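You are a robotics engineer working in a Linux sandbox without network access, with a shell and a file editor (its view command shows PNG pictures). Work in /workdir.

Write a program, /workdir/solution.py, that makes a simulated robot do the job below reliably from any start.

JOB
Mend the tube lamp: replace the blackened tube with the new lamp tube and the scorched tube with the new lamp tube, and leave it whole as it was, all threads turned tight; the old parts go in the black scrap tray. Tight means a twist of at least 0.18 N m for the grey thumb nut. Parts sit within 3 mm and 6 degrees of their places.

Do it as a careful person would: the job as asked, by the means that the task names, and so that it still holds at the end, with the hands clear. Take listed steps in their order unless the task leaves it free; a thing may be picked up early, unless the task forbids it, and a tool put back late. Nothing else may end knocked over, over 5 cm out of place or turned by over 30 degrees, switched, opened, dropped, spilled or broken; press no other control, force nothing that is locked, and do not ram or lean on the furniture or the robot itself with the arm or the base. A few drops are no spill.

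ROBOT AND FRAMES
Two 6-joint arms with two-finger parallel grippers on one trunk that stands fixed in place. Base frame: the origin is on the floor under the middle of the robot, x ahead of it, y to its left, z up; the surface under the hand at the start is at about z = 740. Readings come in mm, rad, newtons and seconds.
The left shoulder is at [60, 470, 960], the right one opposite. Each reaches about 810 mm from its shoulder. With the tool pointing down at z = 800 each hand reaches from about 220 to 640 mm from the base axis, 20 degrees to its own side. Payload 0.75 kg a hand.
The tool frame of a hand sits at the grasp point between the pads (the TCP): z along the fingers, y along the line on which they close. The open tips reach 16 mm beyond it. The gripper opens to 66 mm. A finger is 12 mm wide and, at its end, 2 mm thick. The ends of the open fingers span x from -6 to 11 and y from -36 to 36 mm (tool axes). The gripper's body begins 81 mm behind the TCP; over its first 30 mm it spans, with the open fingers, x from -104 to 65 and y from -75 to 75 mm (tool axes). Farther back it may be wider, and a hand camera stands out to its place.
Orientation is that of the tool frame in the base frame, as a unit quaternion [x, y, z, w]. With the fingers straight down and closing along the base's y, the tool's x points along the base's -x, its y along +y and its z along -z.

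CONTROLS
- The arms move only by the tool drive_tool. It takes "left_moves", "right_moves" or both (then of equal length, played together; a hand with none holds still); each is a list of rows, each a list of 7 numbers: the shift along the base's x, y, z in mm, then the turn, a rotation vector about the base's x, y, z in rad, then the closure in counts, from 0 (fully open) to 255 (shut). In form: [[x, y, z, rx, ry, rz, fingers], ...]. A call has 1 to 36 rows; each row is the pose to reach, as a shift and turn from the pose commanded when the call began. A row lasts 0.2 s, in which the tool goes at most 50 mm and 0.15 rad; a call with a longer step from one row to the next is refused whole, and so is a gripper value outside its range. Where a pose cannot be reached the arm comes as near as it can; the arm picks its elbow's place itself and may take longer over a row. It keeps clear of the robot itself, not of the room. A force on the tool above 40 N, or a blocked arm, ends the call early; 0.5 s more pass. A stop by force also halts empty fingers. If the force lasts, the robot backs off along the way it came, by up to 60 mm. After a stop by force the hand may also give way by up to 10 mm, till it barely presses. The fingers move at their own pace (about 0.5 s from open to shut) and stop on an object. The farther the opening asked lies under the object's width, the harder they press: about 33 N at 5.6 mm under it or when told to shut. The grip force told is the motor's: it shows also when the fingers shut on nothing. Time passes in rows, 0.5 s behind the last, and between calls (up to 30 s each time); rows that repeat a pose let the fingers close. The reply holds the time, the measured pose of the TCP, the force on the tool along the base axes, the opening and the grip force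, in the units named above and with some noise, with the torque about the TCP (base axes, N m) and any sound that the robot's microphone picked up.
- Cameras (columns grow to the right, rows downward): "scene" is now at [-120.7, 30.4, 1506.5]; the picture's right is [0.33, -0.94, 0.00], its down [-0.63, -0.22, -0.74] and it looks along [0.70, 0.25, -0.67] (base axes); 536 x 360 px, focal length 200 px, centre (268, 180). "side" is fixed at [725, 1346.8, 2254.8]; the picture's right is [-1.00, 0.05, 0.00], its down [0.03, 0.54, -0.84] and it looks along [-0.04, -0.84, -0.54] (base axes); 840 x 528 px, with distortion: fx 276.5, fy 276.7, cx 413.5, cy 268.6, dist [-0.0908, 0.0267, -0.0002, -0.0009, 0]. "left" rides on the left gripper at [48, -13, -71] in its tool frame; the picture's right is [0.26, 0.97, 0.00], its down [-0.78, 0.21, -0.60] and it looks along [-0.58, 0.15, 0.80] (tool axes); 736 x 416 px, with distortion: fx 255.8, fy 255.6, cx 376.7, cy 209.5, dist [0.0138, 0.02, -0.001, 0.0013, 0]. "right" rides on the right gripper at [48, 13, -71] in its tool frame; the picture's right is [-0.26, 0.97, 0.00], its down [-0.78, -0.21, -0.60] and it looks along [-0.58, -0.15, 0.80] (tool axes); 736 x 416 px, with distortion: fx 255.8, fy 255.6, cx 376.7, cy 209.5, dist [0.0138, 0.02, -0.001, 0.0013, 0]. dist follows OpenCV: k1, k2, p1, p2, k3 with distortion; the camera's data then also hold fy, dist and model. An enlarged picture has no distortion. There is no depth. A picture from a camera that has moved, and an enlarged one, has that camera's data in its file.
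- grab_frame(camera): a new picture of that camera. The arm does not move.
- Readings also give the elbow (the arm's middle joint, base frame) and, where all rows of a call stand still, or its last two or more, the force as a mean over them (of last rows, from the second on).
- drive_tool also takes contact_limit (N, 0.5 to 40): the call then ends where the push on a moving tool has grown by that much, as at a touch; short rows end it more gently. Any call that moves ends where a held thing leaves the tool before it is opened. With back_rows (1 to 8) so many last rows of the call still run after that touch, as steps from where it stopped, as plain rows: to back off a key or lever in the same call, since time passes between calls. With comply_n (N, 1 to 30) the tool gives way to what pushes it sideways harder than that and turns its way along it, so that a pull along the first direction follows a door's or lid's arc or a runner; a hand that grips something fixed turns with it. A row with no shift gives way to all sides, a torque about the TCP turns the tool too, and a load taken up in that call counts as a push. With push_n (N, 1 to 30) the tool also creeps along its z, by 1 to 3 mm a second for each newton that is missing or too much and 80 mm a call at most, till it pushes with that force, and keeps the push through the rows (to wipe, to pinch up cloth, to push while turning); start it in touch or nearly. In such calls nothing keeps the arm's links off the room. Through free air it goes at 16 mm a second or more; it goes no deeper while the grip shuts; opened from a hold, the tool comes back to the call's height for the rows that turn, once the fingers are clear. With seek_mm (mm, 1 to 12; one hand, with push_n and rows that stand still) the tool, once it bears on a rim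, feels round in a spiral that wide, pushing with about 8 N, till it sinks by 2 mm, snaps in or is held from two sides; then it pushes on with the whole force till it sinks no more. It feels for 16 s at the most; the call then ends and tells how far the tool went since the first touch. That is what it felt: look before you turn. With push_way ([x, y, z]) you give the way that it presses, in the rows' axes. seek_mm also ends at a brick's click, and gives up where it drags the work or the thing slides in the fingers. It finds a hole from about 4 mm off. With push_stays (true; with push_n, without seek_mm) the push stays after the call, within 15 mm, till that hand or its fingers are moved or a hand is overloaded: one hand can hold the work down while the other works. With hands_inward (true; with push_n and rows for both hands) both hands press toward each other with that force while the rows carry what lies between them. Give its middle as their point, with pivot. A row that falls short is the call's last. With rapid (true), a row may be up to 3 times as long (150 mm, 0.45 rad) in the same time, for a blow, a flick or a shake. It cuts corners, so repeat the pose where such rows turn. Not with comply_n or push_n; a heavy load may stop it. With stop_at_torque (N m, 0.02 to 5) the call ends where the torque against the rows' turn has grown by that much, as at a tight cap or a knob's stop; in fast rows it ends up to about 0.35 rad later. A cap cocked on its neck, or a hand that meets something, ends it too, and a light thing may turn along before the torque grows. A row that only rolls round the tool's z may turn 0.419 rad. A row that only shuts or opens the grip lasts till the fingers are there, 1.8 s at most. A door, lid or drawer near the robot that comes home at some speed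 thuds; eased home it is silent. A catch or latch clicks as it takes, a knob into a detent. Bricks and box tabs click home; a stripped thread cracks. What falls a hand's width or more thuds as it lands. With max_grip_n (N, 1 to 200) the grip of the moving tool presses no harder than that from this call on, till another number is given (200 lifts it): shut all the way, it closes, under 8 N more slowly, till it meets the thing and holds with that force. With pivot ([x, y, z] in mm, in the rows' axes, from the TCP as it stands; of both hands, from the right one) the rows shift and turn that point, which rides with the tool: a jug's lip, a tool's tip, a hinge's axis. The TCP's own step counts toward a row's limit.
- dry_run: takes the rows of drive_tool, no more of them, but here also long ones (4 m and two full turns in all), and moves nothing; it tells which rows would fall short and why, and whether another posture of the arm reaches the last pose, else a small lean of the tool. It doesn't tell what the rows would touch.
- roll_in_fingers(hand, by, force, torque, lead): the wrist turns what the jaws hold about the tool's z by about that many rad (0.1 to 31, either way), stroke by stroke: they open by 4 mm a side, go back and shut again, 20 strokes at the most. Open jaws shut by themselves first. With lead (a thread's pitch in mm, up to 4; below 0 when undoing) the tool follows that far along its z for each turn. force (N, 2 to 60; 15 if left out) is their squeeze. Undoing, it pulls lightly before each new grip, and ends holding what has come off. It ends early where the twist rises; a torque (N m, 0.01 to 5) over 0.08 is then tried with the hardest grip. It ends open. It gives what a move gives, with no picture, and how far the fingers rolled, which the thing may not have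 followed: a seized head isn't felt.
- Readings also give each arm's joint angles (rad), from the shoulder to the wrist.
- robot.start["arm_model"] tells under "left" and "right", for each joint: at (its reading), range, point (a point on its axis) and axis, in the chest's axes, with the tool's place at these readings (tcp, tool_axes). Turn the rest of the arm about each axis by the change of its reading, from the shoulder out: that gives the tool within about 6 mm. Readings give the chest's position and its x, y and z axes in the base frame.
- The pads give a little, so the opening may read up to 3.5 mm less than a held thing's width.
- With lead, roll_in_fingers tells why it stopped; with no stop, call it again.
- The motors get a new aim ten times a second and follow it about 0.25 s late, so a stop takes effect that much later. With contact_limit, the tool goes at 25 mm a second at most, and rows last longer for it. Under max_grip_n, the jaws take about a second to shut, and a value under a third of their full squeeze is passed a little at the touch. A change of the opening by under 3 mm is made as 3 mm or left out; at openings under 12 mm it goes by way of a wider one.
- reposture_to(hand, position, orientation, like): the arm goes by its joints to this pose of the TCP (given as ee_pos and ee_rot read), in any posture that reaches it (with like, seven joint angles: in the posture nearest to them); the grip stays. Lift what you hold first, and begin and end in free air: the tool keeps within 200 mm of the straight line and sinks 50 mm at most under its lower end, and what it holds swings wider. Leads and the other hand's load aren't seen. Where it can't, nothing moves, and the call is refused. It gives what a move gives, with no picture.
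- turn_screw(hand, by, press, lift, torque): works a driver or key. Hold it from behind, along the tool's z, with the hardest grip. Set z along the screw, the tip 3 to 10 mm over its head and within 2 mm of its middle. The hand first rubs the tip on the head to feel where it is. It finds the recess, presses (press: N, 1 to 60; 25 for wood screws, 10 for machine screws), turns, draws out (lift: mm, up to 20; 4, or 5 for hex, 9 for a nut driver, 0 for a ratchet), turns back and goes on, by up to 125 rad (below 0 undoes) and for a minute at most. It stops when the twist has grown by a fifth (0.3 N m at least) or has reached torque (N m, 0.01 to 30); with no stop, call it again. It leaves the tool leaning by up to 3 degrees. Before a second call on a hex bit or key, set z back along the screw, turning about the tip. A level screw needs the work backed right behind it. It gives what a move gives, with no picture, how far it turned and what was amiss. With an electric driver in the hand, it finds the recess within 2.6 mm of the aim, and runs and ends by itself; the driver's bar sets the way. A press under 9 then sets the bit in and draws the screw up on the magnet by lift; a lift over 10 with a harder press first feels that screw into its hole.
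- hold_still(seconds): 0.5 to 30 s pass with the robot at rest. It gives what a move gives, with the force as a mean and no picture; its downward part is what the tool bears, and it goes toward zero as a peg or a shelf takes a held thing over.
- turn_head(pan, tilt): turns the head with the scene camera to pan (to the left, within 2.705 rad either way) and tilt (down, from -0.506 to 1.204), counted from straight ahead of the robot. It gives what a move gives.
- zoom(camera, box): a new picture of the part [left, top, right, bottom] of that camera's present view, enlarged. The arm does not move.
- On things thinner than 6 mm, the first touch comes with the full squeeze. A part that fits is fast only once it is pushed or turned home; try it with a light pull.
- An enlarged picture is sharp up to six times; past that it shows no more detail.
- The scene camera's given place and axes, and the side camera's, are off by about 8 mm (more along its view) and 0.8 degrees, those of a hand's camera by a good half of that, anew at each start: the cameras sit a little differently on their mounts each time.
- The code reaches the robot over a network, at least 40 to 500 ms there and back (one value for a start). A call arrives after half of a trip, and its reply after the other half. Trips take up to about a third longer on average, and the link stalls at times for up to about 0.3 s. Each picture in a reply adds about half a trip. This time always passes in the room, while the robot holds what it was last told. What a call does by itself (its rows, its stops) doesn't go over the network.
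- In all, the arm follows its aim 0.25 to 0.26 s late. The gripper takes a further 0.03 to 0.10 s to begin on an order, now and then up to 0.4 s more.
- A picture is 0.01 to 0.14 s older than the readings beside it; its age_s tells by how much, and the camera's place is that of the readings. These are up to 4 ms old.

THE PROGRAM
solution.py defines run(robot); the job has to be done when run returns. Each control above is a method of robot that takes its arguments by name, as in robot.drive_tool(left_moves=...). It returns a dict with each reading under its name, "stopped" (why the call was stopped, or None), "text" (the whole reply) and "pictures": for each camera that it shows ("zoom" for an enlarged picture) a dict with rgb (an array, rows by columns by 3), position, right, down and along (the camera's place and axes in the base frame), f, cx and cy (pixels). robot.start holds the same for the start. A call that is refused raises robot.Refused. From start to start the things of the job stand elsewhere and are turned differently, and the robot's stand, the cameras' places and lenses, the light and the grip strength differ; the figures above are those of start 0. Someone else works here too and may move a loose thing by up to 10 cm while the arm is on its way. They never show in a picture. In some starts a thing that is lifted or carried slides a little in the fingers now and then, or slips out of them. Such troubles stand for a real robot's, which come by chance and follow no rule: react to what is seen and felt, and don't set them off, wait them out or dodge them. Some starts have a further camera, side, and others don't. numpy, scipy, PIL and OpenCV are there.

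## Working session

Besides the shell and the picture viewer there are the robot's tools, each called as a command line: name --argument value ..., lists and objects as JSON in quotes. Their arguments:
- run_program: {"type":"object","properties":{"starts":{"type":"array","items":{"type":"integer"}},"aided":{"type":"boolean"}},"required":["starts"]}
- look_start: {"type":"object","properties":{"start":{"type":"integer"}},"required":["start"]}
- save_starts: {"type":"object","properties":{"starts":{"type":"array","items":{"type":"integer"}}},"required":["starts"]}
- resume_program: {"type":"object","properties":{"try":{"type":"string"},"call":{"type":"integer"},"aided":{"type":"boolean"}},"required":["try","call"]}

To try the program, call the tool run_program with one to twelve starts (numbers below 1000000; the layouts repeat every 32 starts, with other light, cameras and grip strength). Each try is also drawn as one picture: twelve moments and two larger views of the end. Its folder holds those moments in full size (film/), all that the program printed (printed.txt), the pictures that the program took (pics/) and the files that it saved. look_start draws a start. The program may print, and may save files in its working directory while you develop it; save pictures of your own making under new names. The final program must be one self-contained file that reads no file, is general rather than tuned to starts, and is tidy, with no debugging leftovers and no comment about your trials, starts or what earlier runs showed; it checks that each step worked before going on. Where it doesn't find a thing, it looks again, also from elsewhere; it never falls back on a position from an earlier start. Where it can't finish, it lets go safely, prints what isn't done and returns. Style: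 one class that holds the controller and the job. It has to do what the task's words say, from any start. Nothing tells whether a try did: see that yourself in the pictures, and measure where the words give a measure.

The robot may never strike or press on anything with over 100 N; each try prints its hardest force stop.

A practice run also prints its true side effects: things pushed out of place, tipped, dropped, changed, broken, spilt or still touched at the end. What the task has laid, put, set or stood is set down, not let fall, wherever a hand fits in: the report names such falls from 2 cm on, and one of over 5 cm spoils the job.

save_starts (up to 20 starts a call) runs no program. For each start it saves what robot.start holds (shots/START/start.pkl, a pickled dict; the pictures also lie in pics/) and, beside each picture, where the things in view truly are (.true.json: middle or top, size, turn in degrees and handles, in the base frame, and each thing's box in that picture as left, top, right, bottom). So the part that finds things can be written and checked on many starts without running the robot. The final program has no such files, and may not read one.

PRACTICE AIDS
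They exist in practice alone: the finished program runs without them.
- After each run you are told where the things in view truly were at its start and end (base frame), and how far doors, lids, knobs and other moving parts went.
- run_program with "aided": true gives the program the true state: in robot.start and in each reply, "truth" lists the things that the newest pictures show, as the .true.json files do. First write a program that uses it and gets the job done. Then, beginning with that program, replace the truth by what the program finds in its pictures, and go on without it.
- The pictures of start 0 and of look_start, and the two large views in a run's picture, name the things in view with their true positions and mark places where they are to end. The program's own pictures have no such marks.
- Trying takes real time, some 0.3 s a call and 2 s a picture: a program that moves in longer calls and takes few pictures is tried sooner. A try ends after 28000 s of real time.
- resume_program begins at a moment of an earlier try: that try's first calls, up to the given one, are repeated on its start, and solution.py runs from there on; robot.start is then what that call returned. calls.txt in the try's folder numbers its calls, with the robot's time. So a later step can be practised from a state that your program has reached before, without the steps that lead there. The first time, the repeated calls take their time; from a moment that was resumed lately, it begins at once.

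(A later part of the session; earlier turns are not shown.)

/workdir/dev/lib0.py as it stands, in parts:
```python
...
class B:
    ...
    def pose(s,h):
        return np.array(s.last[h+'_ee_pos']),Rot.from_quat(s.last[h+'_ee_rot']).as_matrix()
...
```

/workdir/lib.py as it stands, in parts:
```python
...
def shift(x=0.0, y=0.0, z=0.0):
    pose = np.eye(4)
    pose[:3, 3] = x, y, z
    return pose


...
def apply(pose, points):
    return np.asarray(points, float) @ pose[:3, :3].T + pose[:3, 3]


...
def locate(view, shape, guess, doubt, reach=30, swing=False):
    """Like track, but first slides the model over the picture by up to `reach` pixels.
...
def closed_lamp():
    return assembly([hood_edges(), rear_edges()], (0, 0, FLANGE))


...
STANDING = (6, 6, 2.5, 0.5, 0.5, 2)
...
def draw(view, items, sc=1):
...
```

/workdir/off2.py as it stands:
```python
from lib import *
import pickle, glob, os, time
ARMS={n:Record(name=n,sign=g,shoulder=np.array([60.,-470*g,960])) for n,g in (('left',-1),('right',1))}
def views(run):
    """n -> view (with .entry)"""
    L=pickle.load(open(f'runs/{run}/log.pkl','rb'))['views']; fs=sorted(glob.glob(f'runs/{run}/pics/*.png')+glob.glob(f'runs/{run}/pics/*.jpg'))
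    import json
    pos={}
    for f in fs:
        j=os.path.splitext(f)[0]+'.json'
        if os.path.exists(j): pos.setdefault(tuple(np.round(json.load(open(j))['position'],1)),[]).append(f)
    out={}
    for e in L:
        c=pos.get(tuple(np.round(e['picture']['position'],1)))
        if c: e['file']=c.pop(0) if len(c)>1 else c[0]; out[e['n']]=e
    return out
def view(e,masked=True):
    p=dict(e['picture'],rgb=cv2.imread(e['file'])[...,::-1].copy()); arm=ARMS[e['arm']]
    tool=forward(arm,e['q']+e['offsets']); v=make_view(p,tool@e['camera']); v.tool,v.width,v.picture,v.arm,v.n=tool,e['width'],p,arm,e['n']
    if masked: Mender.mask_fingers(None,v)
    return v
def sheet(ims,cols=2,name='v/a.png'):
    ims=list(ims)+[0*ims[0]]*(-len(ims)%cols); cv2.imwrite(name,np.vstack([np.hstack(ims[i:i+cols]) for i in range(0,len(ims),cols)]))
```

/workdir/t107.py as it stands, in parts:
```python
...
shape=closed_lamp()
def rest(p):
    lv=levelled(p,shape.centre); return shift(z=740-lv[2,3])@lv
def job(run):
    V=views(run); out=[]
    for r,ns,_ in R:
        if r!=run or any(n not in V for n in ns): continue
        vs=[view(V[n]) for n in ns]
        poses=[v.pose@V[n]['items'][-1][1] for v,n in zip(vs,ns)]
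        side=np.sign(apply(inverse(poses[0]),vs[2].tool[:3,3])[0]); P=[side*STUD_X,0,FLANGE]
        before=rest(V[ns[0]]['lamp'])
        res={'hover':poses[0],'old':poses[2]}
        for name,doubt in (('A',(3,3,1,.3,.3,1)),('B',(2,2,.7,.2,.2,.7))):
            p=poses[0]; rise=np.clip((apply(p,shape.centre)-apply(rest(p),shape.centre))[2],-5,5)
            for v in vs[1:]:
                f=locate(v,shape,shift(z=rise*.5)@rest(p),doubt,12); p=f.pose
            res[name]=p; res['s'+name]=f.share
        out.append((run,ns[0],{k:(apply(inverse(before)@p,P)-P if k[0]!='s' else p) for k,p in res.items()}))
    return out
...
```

```bash
cd /workdir && sed -e "s/(('A',(3,3,1,.3,.3,1)),('B',(2,2,.7,.2,.2,.7)))/(('A',(2,2,1,.3,.3,1)),('B',(3,3,1,.3,.3,1)))/; s/rise\*.5/rise/" t107.py > t108.py; OMP_NUM_THREADS=1 OPENBLAS_NUM_THREADS=1 ./py t108.py; grep -n 'self.refine' src/*.py | cut -c1-150
```

```text
hover 347 |z| [0.4 1.1 1.2 1.9 2.2] vs hover [0. 0. 0. 0. 0.]
old 347 |z| [0.4 1.3 1.8 4.2 7.2] vs hover [0.7 1.9 2.7 6.4 9.7]
A 347 |z| [0.4 1.1 1.2 2.  2.7] vs hover [0.6 1.3 1.7 2.7 4.8]
B 347 |z| [0.4 1.1 1.2 2.1 2.5] vs hover [0.6 1.3 1.8 3.3 5.1]
share [62.  67.8 77.4]
057_start289 675 [-1.7 -1.  -0.8] [-1.3 -3.3  1.7] [-0.5 -0.7 -1.2] [-0.5 -0.7 -1.2]
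062_start322 711 [ 0.1 -0.9 -0.6] [ 0.5  3.6 -0.4] [ 0.4  3.9 -0.4] [ 0.5  4.2 -0.5]
062_start323 963 [-0.3 -1.7  1.9] [-1.5 -0.  -0.6] [-0.6 -2.4  1.9] [-0.6 -2.7  2.1]
062_start331 847 [ 0.8 -3.1  1.1] [ 0.8 -5.6  3.5] [-0.2 -3.2  0.2] [-0.2 -3.2  0.2]
062_start338 837 [-1.1  5.3 -2.2] [-1.  -1.  -2.5] [-0.9  2.5 -2.7] [-1.   2.2 -2.5]
062_start338 1022 [ 0.2 -2.9 -1.9] [ 0.   3.2 -2.6] [-0.1  0.6 -2. ] [-0.1  1.4 -2.3]
062_start343 834 [ 5.6 12.5  0.7] [8.6 6.3 7.2] [ 6.2 13.2  1. ] [ 6.2 13.4  0.8]
062_start348 987 [-2.8 -8.5 -0.3] [-2.1 -5.1 -0.2] [-2.1 -5.2 -0.2] [-2.1 -5.3 -0.2]
065_start395 136 [-0.4  0.1 -0. ] [ 0.8 -5.4  4.4] [-0.2 -0.7  0.2] [-0.2 -0.9  0.3]
065_start398 154 [ 0.1 -2.6 -1.1] [ 0.4  2.2 -1.8] [ 0.3 -1.9 -1.3] [ 0.3 -1.9 -1.3]
066_start363 139 [ 0.  -0.2 -0.4] [ 0.7 -4.9  3.9] [-0.2 -0.4 -0.4] [-0.2 -0.4 -0.3]
066_start363 715 [-0.2 -5.4  0.8] [-0.9 -9.8  4.7] [-2.3 -6.6  0.3] [-2.3 -6.8  0.5]
066_start395 138 [-0.8 -0.7 -0.3] [ 0.2 -5.   3.7] [-0.8 -1.3  0. ] [-0.7 -1.9  0.5]
066_start395 735 [-2.1  6.9 -1.2] [-0.2  0.2  5.6] [-1.9  6.3 -0.2] [-1.9  6.2 -0.1]
src/g_job.py:29:        if not self.refine(arm, lamp, 40, (10, 10, 2.5, 0.5, 0.5, 6)):
src/g_job.py:70:        self.refine(arm, lamp, 12, (3, 3, 2, 0.4, 0.4, 1))
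src/g_job.py:169:            self.refine(arm, lamp, 12, (2, 2, 1, 0.3, 0.3, 1))
src/g_job.py:242:        self.refine(arm, lamp, 12, (3, 3, 2, 0.4, 0.4, 1))
src/g_job.py:245:        self.refine(arm, lamp, 12, (2, 2, 1, 0.3, 0.3, 1))
src/g_job.py:270:            self.refine(arm, lamp, 12, (2, 2, 1, 0.3, 0.3, 1))
src/g_job.py:455:        self.refine(arm, self.lamp, 15, (4, 4, 2, 0.5, 0.5, 1.5), dragged)
```

```bash
cd /workdir && python3 - <<'E'
s=open('t107.py').read()
a=s.index("        for name,doubt in"); b=s.index("        out.append")
s=s[:a]+'''        for name,trust in (('A',7),('B',12)):
            p=poses[0]
            for v in vs[1:]:
                rise=np.clip((apply(p,shape.centre)-apply(rest(p),shape.centre))[2],-5,5)
                g=locate(v,shape,rest(p),STANDING,15)
                f=locate(v,shape,shift(z=rise)@rest(p),(2,2,1,.3,.3,1),12)
                if g.score>f.score+trust: f=g
                p=f.pose
            res[name]=p; res['s'+name]=f.share
'''+s[b:]
open('t108.py','w').write(s)
E
OMP_NUM_THREADS=1 OPENBLAS_NUM_THREADS=1 ./py t108.py
```

```text
hover 347 |z| [0.4 1.1 1.2 1.9 2.2] vs hover [0. 0. 0. 0. 0.]
old 347 |z| [0.4 1.3 1.8 4.2 7.2] vs hover [0.7 1.9 2.7 6.4 9.7]
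A 347 |z| [0.4 1.1 1.3 2.8 4.4] vs hover [0.6 1.4 1.9 3.9 7.1]
B 347 |z| [0.4 1.1 1.3 2.6 4.4] vs hover [0.6 1.4 1.9 3.2 7.1]
share [67.9 69.9 78.2]
057_start289 675 [-1.7 -1.  -0.8] [-1.3 -3.3  1.7] [-0.5 -0.7 -1.2] [-0.5 -0.7 -1.2]
062_start322 711 [ 0.1 -0.9 -0.6] [ 0.5  3.6 -0.4] [ 0.4  3.4 -0.2] [ 0.4  3.4 -0.2]
062_start322 760 [ 0.  -0.4  0.2] [-0.1  0.1  0.1] [-0.1  2.7  0.2] [-0.1  2.7  0.2]
062_start331 847 [ 0.8 -3.1  1.1] [ 0.8 -5.6  3.5] [-0.2 -3.1  0.1] [-0.2 -3.1  0.1]
062_start338 153 [-1.1  4.7 -1.6] [-0.5  4.8 -3.5] [-0.8  1.7 -2.5] [-0.5  3.6 -3.4]
062_start338 837 [-1.1  5.3 -2.2] [-1.  -1.  -2.5] [-0.8  3.3 -3. ] [-0.8  3.3 -3. ]
062_start338 889 [-0.3 -0.7  0.7] [-0.   0.  -2.3] [-0.   0.  -2.3] [-0.2 -1.  -1.6]
062_start338 1022 [ 0.2 -2.9 -1.9] [ 0.   3.2 -2.6] [-0.3 -0.1 -1.6] [-0.3 -0.1 -1.6]
062_start343 834 [ 5.6 12.5  0.7] [8.6 6.3 7.2] [ 6.2 13.1  1.1] [ 6.2 13.1  1.1]
062_start348 987 [-2.8 -8.5 -0.3] [-2.1 -5.1 -0.2] [-2.1 -5.2 -0.2] [-2.1 -5.2 -0.2]
065_start395 136 [-0.4  0.1 -0. ] [ 0.8 -5.4  4.4] [ 0.8 -5.3  4.4] [ 0.8 -5.3  4.4]
065_start398 154 [ 0.1 -2.6 -1.1] [ 0.4  2.2 -1.8] [ 0.3 -1.8 -1.4] [ 0.3 -1.8 -1.4]
066_start363 139 [ 0.  -0.2 -0.4] [ 0.7 -4.9  3.9] [ 0.7 -4.8  3.8] [-0.2 -0.4 -0.3]
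066_start363 715 [-0.2 -5.4  0.8] [-0.9 -9.8  4.7] [-2.4 -6.  -0.2] [-2.4 -6.  -0.2]
066_start395 138 [-0.8 -0.7 -0.3] [ 0.2 -5.   3.7] [ 0.2 -5.   3.7] [ 0.2 -5.   3.7]
066_start395 735 [-2.1  6.9 -1.2] [-0.2  0.2  5.6] [-1.9  6.   0. ] [-1.9  6.   0. ]
```

```bash
cd /workdir && cat > t109.py <<'E'
from off2 import *
V=views('066_start395'); shape=closed_lamp(); ims=[]
p0=view(V[138]).pose@V[138]['items'][-1][1]
for n in (140,):
    v=view(V[n]); 
    for f in (locate(v,shape,p0,(2,2,1,.3,.3,1),12),locate(v,shape,p0,STANDING,15)):
        print(f.score,f.share); ims.append(draw(v,[(shape,f.pose)],2)[:620])
sheet(ims,1)
E
./py t109.py; grep -A12 '\[138\]' runs/066_start395/out.txt | cut -c1-130
```

```text
44.3065605904971 0.7092149962543284
49.49891289729513 0.7675203667488185
  [138] l fix lamp share 0.94 sup 142 sc 95 cov 0.40 sp 0.3 moved [-0.8  0.1  0. ] [-0.2  0.1 -0.4]
  [140] l fix lamp share 0.76 sup 90 sc 48 cov 0.25 sp 0.7 moved [ 0.9 -1.6  4.8] [-0.7  0.2  0.2]
  [142] l fix lamp share 0.89 sup 100 sc 60 cov 0.28 sp 0.9 moved [ 0.1 -3.4 -1.2] [ 0.3 -0.4  0.1]
[144] l closed in t=301 p=[1.3 1.1 0.5] F=[ 5.2 -7.5 -2. ] Tz=-0.02 w=44.0 f=0.0
  [146] l refine lamp share 0.78 sup 40 sc 16 cov 0.11 sp 1.1 moved [-1.2  0.1 -2.5] [ 0.7  0.5 -0. ]
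[149] l undone 0.93 t=312 p=[-4.2  0.6 16.9] F=[ 3.  -3.7 -1. ] Tz=-0.08 w=24.2 f=22.3
  [152] l refine lamp share 0.67 sup 34 sc 9 cov 0.09 sp 1.2 moved [ 1.  -2.7  0.5] [-0.1 -0.  -0.2]
[155] l undone 1.86 t=327 p=[-4.1 -0.3 21.1] F=[-0.7 -0.1 -0.7] Tz=-0.05 w=24.2 f=22.3
  [158] l refine lamp share 0.66 sup 35 sc 10 cov 0.10 sp 1.2 moved [ 2.  -0.6 -0.2] [ 0.1  0.  -0.1]
[162] l undone 2.78 t=343 p=[-3.9  2.3 22.2] F=[ 3.  -2.5 -0.1] Tz=-0.04 w=24.4 f=21.8
  [165] l refine lamp share 0.73 sup 38 sc 11 cov 0.10 sp 1.2 moved [-1.7 -0.6 -0.1] [ 0.   0.  -1.3]
[168] l undone 3.71 t=358 p=[-4.7  1.2 23.3] F=[-0.6  3.   1. ] Tz=-0.06 w=24.4 f=22.4
  [171] l refine lamp share 0.70 sup 38 sc 13 cov 0.10 sp 1.2 moved [ 0.1 -1.9  0.2] [-0.1 -0.  -0.8]
```

View /workdir/v/a.png

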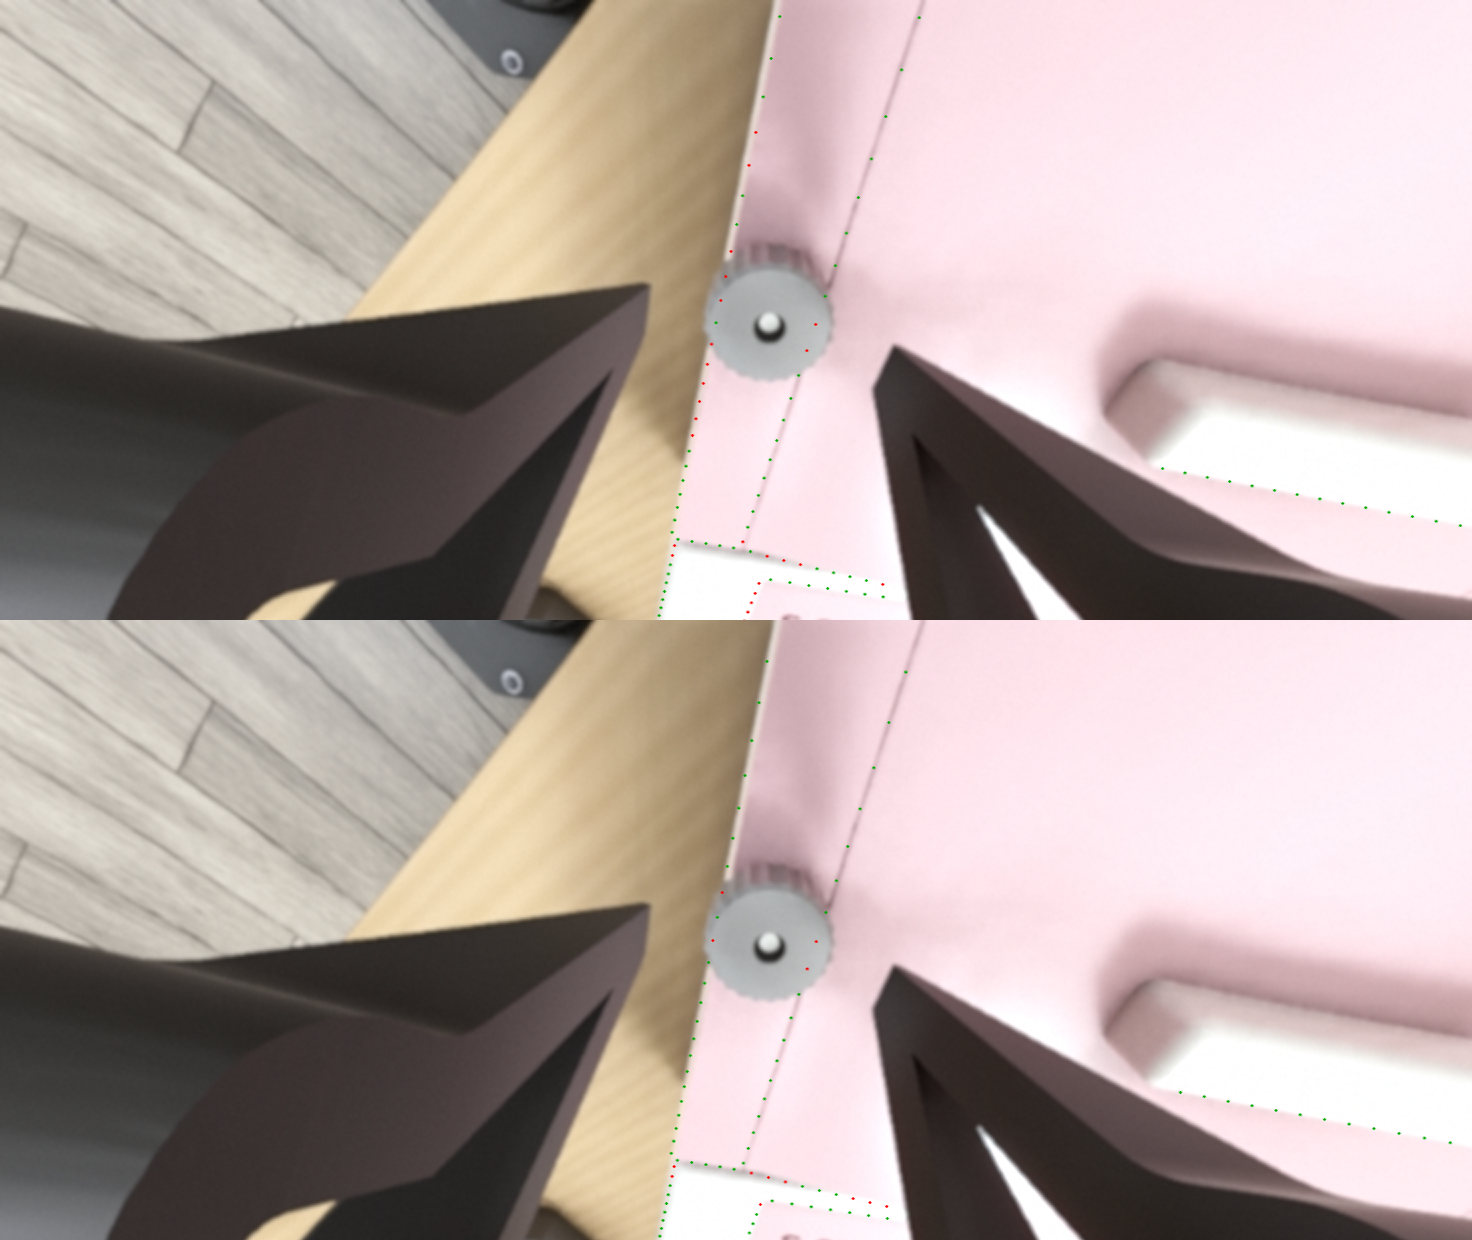

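```bash
cd /workdir && cat final.sh && wc -l src/* && grep -n "def close_in" -A48 src/e_find.py && grep -n "(2, 2, 1" src/*.py
```

```text
#!/bin/bash
# final build -> $1 (default solution.py)
out=${1:-solution.py}
{ cat src/[a-y]_*.py | grep -v '#D$'; printf '\n\ndef run(robot):\n    Mender(robot).mend()\n'; } > $out
python3 -m py_compile $out && python3 chk.py $out; wc -l $out; awk 'length>120' $out | wc -l
   271 src/a_geo.py
   283 src/b_vision.py
   177 src/c_models.py
   400 src/d_ctl.py
   267 src/e_find.py
   189 src/f_plan.py
   743 src/g_job.py
  2330 total
215:    def close_in(self, arm, thing, grip, opening, back=70):
216-        """Put the open fingers round a grip on a thing, looking on the way down."""
217-        self.hover(arm, thing, grip @ shift(z=-back), opening)
218-        if min(self.reach_margin(arm, shift(z=lift) @ thing.pose @ grip) for lift in (0, 45)) < 0:
219-            grip = self.long_grip(arm, thing, grip)
220-        for heights, speed in (((22,), 70), ((6, 0), 40)):
221-            expected = thing.pose @ grip
222-            self.move(arm, *[shift(z=height) @ expected for height in heights], speed=speed)
223-            if not self.fix(arm, thing, 15) or norm(difference(thing.pose @ grip, expected)[:3]) > 9:
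224-                raise InterruptedError(f"the {thing.name} has gone from its place")
225-        self.settle(arm, thing.pose @ grip, 1.0)
226-        self.show(arm, "closed in", thing.pose @ grip)  #D
227-        miss = difference(thing.pose @ grip, self.tool(arm))
228-        if norm(miss[:2]) > 4 or not -4 < miss[2] < 5:
229-            raise InterruptedError(f"the fingers don't get round the {thing.name}")
230-
231-    def grasp(self, arm, thing):
232-        if abs(self.grip(arm, 0, thing.squeeze) - thing.width) > 3.5:
233-            raise InterruptedError(f"the fingers missed the {thing.name}")
234-        arm.thing, arm.held = thing, between_pads(inverse(self.tool(arm)) @ thing.pose)
235-        self.show(arm, "grasped " + thing.name, thing.pose)  #D
236-
237-    def pick(self, arm, thing, grip):
238-        """Lift a thing that lies free."""
239-        self.close_in(arm, thing, grip, min(thing.width + 20, 44))
240-        self.grasp(arm, thing)
241-        self.move(arm, shift(z=45) @ self.tool(arm), speed=50)
242-        self.fix_held(arm)
243-
244-    def let_go(self, arm, room=16):
245-        """Stop pushing and open the fingers by so much."""
246-        self.relax(arm)
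247-        if arm.thing:
248-            arm.thing.pose, arm.thing = self.tool(arm) @ arm.held, None
249-        self.grip(arm, min(self.width(arm) + room, OPEN))
250-
251-    def put_down(self, arm, place, room=16):
252-        """Carry the thing to a place, lower it until it rests there and leave it."""
253-        thing = arm.thing
254-        self.travel(arm, shift(z=35) @ place @ inverse(arm.held))
255-        self.fix_held(arm)
256-        goal = place @ inverse(arm.held)
257-        self.move(arm, shift(z=7) @ goal, speed=50)
258-        thing.level = place[2, 3]
259-        for depth in range(1, 17, 3):
260-            self.move(arm, shift(z=-depth) @ goal, speed=15, free=False)
261-            self.show(arm, f"down {depth}", goal)  #D
262-            if self.tool(arm)[2, 3] > goal[2, 3] - depth + 2.5:
263-                break
src/e_find.py:190:        fit = locate(view, thing.shape, guess, np.minimum(thing.slip, (2, 2, 1, 0.6, 0.6, 0.6)), 10)
src/g_job.py:169:            self.refine(arm, lamp, 12, (2, 2, 1, 0.3, 0.3, 1))
src/g_job.py:245:        self.refine(arm, lamp, 12, (2, 2, 1, 0.3, 0.3, 1))
src/g_job.py:270:            self.refine(arm, lamp, 12, (2, 2, 1, 0.3, 0.3, 1))
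src/g_job.py:361:            frame = locate(view, open_lamp(), lamp, (2, 2, 1, 0.3, 0.3, 1), 12)
```

```bash
cd /workdir && cat src/e_find.py
```

```text
    # ---- finding things

    def fits_in(self, views, shape, low, high, yaws, cell=4.0, floor=TABLE, doubt=(10, 10, 6, 2, 2, 4), swing=False):
        """All fits of a model that stands somewhere in a region, the best first."""
        fits = []
        for view in views:
            for guess in search(view, shape, low, high, yaws, cell, 2 if len(views) > 1 else 5, floor):
                fits.append(locate(view, shape, guess, doubt, 10, swing))
                fits[-1].view = view
        return sorted(fits, key=lambda fit: -fit.score)

    def survey(self):
        """Look over the table with both hands, and find what stands on it."""
        for arm in self.arms:
            self.jump(arm, arm.parked)
        views = [view for arm in self.arms for view in self.overlook(arm)]
        views += self.find_lamp(views[3:7] + views[-4:])
        for view in views:
            view.tool = forward(view.arm, view.q + view.arm.offsets)
            view.pose = view.tool @ view.arm.camera
        self.map_table([[view for view in views if view.arm is arm] for arm in self.arms])

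    def find_lamp(self, views):
        """Find the lamp and calibrate both arms on it; give the closer views that this takes."""
        shape, doubt, closer = closed_lamp(), (20, 20, 20, 4, 4, 4), []
        fits = self.fits_in(views, shape, (280, -200), (620, 480), np.arange(-170, -9, 4.0), doubt=doubt, swing=True)
        if not fits or fits[0].share < 0.65:
            raise InterruptedError("the lamp is not to be seen")
        self.lamp = make_thing("lamp", shape, LAMP_BOX, on_table(*fits[0].pose[:2, 3], yaw_of(fits[0].pose)))
        fixes = [(fit.view.arm, fit.view.q, inverse(fit.view.tool) @ fit.pose) for fit in fits
                 if fit.share > 0.65 and fit.score > fits[0].score / 2 and norm((fit.pose - fits[0].pose)[:3, 3]) < 120]
        for arm in self.arms:
            self.calibrate_joints(fixes)
            for pose in self.viewpoints(arm, apply(self.lamp.pose, [0, 20, FLANGE]), 7):
                self.jump(arm, pose)
                view = self.look(arm)
                closer.append(view)
                fit = locate(view, shape, self.lamp.pose, doubt, 45, True)
                if fit.share > 0.65 and fit.support > 60:
                    fixes.append((arm, view.q, inverse(view.tool) @ fit.pose))
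                    self.calibrate_joints(fixes)
            self.park(arm)
            if sum(seer is arm for seer, _, _ in fixes) < 2:
                raise InterruptedError(f"the {arm.name} hand doesn't see the lamp")
        print(np.degrees(self.left.offsets), np.degrees(self.right.offsets), self.lamp.pose[:2, 3], yaw_of(self.lamp.pose), len(fixes))  #D
        return closer

    def map_table(self, own):
        """Find the trays, the table's edges and whatever else stands on it, in each hand's own views."""
        trays = []
        for name, shape, views, low, high in (("tube tray", stock_model(), own[0][:5], (280, 200), (640, 780)),
                                              ("scrap tray", scrap_model(), own[1][:5], (280, -580), (660, -20))):
            fit = best_of(self.fits_in(views, shape, low, high, np.arange(-180, 0, 5.0)))
            if not fit or fit.share < 0.7:
                raise InterruptedError(f"the {name} is not to be seen")
            trays.append(make_thing(name, shape, TRAY_BOX, on_table(*fit.pose[:2, 3], yaw_of(fit.pose))))
        self.stock, self.scrap = trays
        self.scrap.cover = 0.42
        likeness = np.concatenate([wood_likeness(views, self.lamp.pose) for views in own])
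        votes, looks = (likeness > 0.55).sum(0), np.isfinite(likeness).sum(0)
        wood = (votes > 0) & (votes >= 0.5 * looks) | (looks == 0) & footprint(self.lamp.pose, LAMP_BOX, 70)
        wood |= footprint(self.lamp.pose, LAMP_BOX, 12)
        rows = np.flatnonzero(wood[:, 30:80].mean(1) > 0.7)
        top = np.zeros_like(wood)
        top[rows[0]:rows[-1] + 1, np.flatnonzero(wood[rows].mean(0) > 0.5)[0]:] = True
        clutter = top & ~wood & (MAP_POINTS[..., 0] > 500)
        for tray in trays:
            clutter &= ~footprint(tray.pose, TRAY_BOX, 25)
        self.from_edge = depths(top)
        self.from_clutter = depths(cv2.morphologyEx(clutter.astype(np.uint8), cv2.MORPH_OPEN, np.ones((9, 9))) == 0)

    def look_past(self, arm):
        """A view in which what the hand carries is blanked out."""
        view = self.look(arm)
        if arm.thing:
            block(view, apply(view.tool @ arm.held, corners(*np.array(arm.thing.box) + [[-2], [2]])))
        return view

    def is_apart(self, thing, pose):
        """Whether a place is not that of another thing of the same kind, be it loose or in the lamp."""
        others = [(other.box, other.pose) for other in self.loose if other is not thing]
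        others += [(TUBE_BOX, self.lamp.pose @ SOCKETS[k]) for k in self.filled]
        others += [(NUT_BOX, self.stud(nut.arm, nut.side)) for nut in self.nuts if nut.mounted]
        middle = middle_of(thing, pose)
        return all(norm(middle_of(thing, other) - middle) > 17 for box, other in others if box == thing.box)

    def is_plausible(self, view, thing, fit):
        plain = roughness(view, apply(fit.pose, thing.shape.plain)) < 0.24
        return plain and fit.support > 8 and fit.spread[:2].max() < 3.6 and self.is_apart(thing, fit.pose)

    def in_place(self, view, thing, reach):
        """The best fit of a thing where it was last known to be."""
        level = resting(thing)
        guesses = [level] + [thing.pose] * bool(thing.pose[2, 2] < 0.9993 or abs(thing.pose - level)[2, 3] > 6)
        return best_of(locate(view, thing.shape, guess, STANDING, reach) for guess in guesses)

    def fix(self, arm, thing, reach=25):
        """Correct a thing's place from where the hand is now; tell whether it is seen there.

        A poor fit is also tried farther along the thing's edges, in case it was moved."""
        view, level = self.look_past(arm), resting(thing)
        fit = self.in_place(view, thing, reach)
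        if fit.share < 0.9:
            fit = self.askew(view, thing, fit, level)
        if fit.share < 0.85:
            for step in np.concatenate([np.outer((-75, -50, -25, 25, 50, 75), axis) for axis in (X, Y)]):
                rival = locate(view, thing.shape, level @ shift(*step), STANDING, 25)
                better = rival.share > max(fit.share + 0.05, 0.75) and rival.score > fit.score + 3
                if better and self.is_apart(thing, rival.pose):
                    fit = rival
        self.debug("fix " + thing.name, view, thing.shape, fit, thing.pose)  #D
        if not self.believe(view, thing, fit):
            return False
        arm.rise = np.clip((apply(fit.pose, thing.shape.centre) - apply(level, thing.shape.centre))[2], -5, 5)
        return True

    def refine(self, arm, thing, reach, doubt, *elsewhere):
        """Like fix, for a thing that this hand has just seen from nearby."""
        view, guesses = self.look_past(arm), [shift(z=arm.rise) @ resting(thing), *elsewhere]
        fit = best_of(locate(view, thing.shape, guess, doubt, reach) for guess in guesses)
        self.debug("refine " + thing.name, view, thing.shape, fit, thing.pose)  #D
        return self.believe(view, thing, fit)

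    def believe(self, view, thing, fit):
        """Take a fit for the thing's place if it is a good one; tell whether it is."""
        seen = fit.share > thing.share and self.is_plausible(view, thing, fit)
        if seen:
            thing.pose = fit.pose
        return seen

    def askew(self, view, thing, fit, near):
        """The fit, or a clearly better one of the thing lying tilted near a pose."""
        guesses = [near @ about(thing.shape.centre, rotation(np.radians(tilt))) for tilt in thing.tilts]
        rivals = [locate(view, thing.shape, guess, (8, 8, 8, 4, 4, 4), 25) for guess in guesses]
        return best_of([fit] + [rival for rival in rivals if rival.score > fit.score + 4])

    def lying_fits(self, view, thing, yaws, reach):
        """Fits of a thing that lies about level, in its last known place or round it."""
        levels = [thing.level] + [TABLE + floor for floor in thing.floors if abs(TABLE + floor - thing.level) > 6]
        fits = [fit for level in levels
                for fit in self.fits_in([view], thing.shape, thing.pose[:2, 3] - reach, thing.pose[:2, 3] + reach,
                                        yaws, 1 + size_of(thing) / 120, level, (10, 10, 3, 2, 2, 4))]
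        fits.append(self.in_place(view, thing, 12))
        fits[-1].score += 8 * (fits[-1].share > 0.85)
        fits = sorted((fit for fit in fits if self.is_apart(thing, fit.pose)), key=lambda fit: -fit.score)
        return fits + [self.askew(view, thing, fit, fit.pose) for fit in fits[:3] if fits[0].share < 0.9]

    def leaning_fits(self, view, thing, yaws):
        """Good fits of a thing that has fallen from where it was last known to be, and leans on something."""
        pivot, fits = np.r_[thing.pose[:2, 3], TABLE + 60], []
        for slope in (about(pivot, slope) for slope in thing.slopes):
            sloped = Record(**{**vars(view), "pose": inverse(slope) @ view.pose})
            guesses = search(sloped, thing.shape, pivot[:2] - 120, pivot[:2] + 120, yaws, 3.3, 2,
                             pivot[2] - thing.shape.centre[2])
            fits += [locate(view, thing.shape, slope @ guess, (15, 15, 20, 8, 8, 5), 15) for guess in guesses]
        return [fit for fit in fits if fit.share > 0.8]

    def find(self, arm, thing):
        """Search for a thing round its last known place, from above and from other sides; wider after each mishap."""
        reach = 150 + 40 * min(self.tries, 5)
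        middle = facing(arm, shift(*middle_of(thing, resting(thing))))
        yaws = yaw_of(thing.pose) + np.arange(-thing.swing, thing.swing + 1, 5.0)
        beside = [side * arm.sign * Y for side in (230, 170, -230, -170)]
        for offset in beside if arm.thing else reach * np.array([ZERO, 0.85 * Y, -0.85 * Y, -0.6 * X, 0.6 * X]):
            pose = self.aimed(arm, apply(middle, offset), 110 + reach + 0.4 * size_of(thing))
            if pose is None or pose[2, 3] < CARRY_LEVEL - 30:
                continue
            self.travel(arm, pose)
            if not arm.thing and arm.opening < OPEN:
                self.grip(arm, OPEN)
            view = self.look_past(arm)
            for other in thing.shuns:
                block(view, apply(other.pose, corners(*other.box)))
            fits = self.lying_fits(view, thing, yaws, reach) + self.leaning_fits(view, thing, yaws)
            fits = [fit for fit in fits if self.is_plausible(view, thing, fit)]
            fit = max(fits, key=lambda fit: fit.score * fit.share, default=None)
            if fit: self.debug("find " + thing.name, view, thing.shape, fit, thing.pose)  #D
            if fit and fit.share > 0.72 and fit.cover > thing.cover:
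                thing.pose, level = fit.pose, levelled(fit.pose, thing.shape.centre)[2, 3]
                if thing.floors and abs(level - thing.level) > 5:
                    thing.level = level
                return
        raise InterruptedError(f"the {thing.name} is not to be seen")

    def fix_held(self, arm):
        """Measure how the thing lies in the fingers. A larger slip is believed only where it fits clearly better."""
        view, thing = self.look(arm), arm.thing
        guess = view.tool @ between_pads(arm.held)
        fit = locate(view, thing.shape, guess, np.minimum(thing.slip, (2, 2, 1, 0.6, 0.6, 0.6)), 10)
        tilted = [view.tool @ about(PAD, turn(Y, tilt)) @ between_pads(arm.held) for tilt in (0, -6, 6)]
        slipped = best_of(locate(view, thing.shape, pose, thing.slip, 25) for pose in tilted)
        if slipped.score > fit.score + 1: print(f"      loose {slipped.score:.1f} {slipped.share:.2f} tight {fit.score:.1f} {fit.share:.2f}")  #D
        if slipped.score > fit.score + 4:
            fit = slipped
        self.debug("held " + thing.name, view, thing.shape, fit, guess)  #D
        if fit.share > 0.5:
            arm.held = inverse(view.tool) @ fit.pose

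    # ---- taking and leaving things

    def hover(self, arm, thing, relative, opening=None):
        """Bring the hand to a pose that is tied to a thing, and see the thing from there."""
        for _ in range(3):
            self.travel(arm, thing.pose @ relative)
            if opening is not None and opening != arm.opening:
                self.grip(arm, opening)
            expected = thing.pose
            if not self.fix(arm, thing):
                self.find(arm, thing)
            elif norm(difference(thing.pose @ relative, expected @ relative)[:3]) < 15:
                return
        raise InterruptedError(f"the {thing.name} is not where it seemed to be")

    def close_in(self, arm, thing, grip, opening, back=70):
        """Put the open fingers round a grip on a thing, looking on the way down."""
        self.hover(arm, thing, grip @ shift(z=-back), opening)
        if min(self.reach_margin(arm, shift(z=lift) @ thing.pose @ grip) for lift in (0, 45)) < 0:
            grip = self.long_grip(arm, thing, grip)
        for heights, speed in (((22,), 70), ((6, 0), 40)):
            expected = thing.pose @ grip
            self.move(arm, *[shift(z=height) @ expected for height in heights], speed=speed)
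            if not self.fix(arm, thing, 15) or norm(difference(thing.pose @ grip, expected)[:3]) > 9:
                raise InterruptedError(f"the {thing.name} has gone from its place")
        self.settle(arm, thing.pose @ grip, 1.0)
        self.show(arm, "closed in", thing.pose @ grip)  #D
        miss = difference(thing.pose @ grip, self.tool(arm))
        if norm(miss[:2]) > 4 or not -4 < miss[2] < 5:
            raise InterruptedError(f"the fingers don't get round the {thing.name}")

    def grasp(self, arm, thing):
        if abs(self.grip(arm, 0, thing.squeeze) - thing.width) > 3.5:
            raise InterruptedError(f"the fingers missed the {thing.name}")
        arm.thing, arm.held = thing, between_pads(inverse(self.tool(arm)) @ thing.pose)
        self.show(arm, "grasped " + thing.name, thing.pose)  #D

    def pick(self, arm, thing, grip):
        """Lift a thing that lies free."""
        self.close_in(arm, thing, grip, min(thing.width + 20, 44))
        self.grasp(arm, thing)
        self.move(arm, shift(z=45) @ self.tool(arm), speed=50)
        self.fix_held(arm)

    def let_go(self, arm, room=16):
        """Stop pushing and open the fingers by so much."""
        self.relax(arm)
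        if arm.thing:
            arm.thing.pose, arm.thing = self.tool(arm) @ arm.held, None
        self.grip(arm, min(self.width(arm) + room, OPEN))

    def put_down(self, arm, place, room=16):
        """Carry the thing to a place, lower it until it rests there and leave it."""
        thing = arm.thing
        self.travel(arm, shift(z=35) @ place @ inverse(arm.held))
        self.fix_held(arm)
        goal = place @ inverse(arm.held)
        self.move(arm, shift(z=7) @ goal, speed=50)
        thing.level = place[2, 3]
        for depth in range(1, 17, 3):
            self.move(arm, shift(z=-depth) @ goal, speed=15, free=False)
            self.show(arm, f"down {depth}", goal)  #D
            if self.tool(arm)[2, 3] > goal[2, 3] - depth + 2.5:
                break
        else:
            raise InterruptedError(f"the {thing.name} finds nothing to rest on")
        self.let_go(arm, room)
        self.move(arm, shift(z=45) @ self.tool(arm), speed=60)
```

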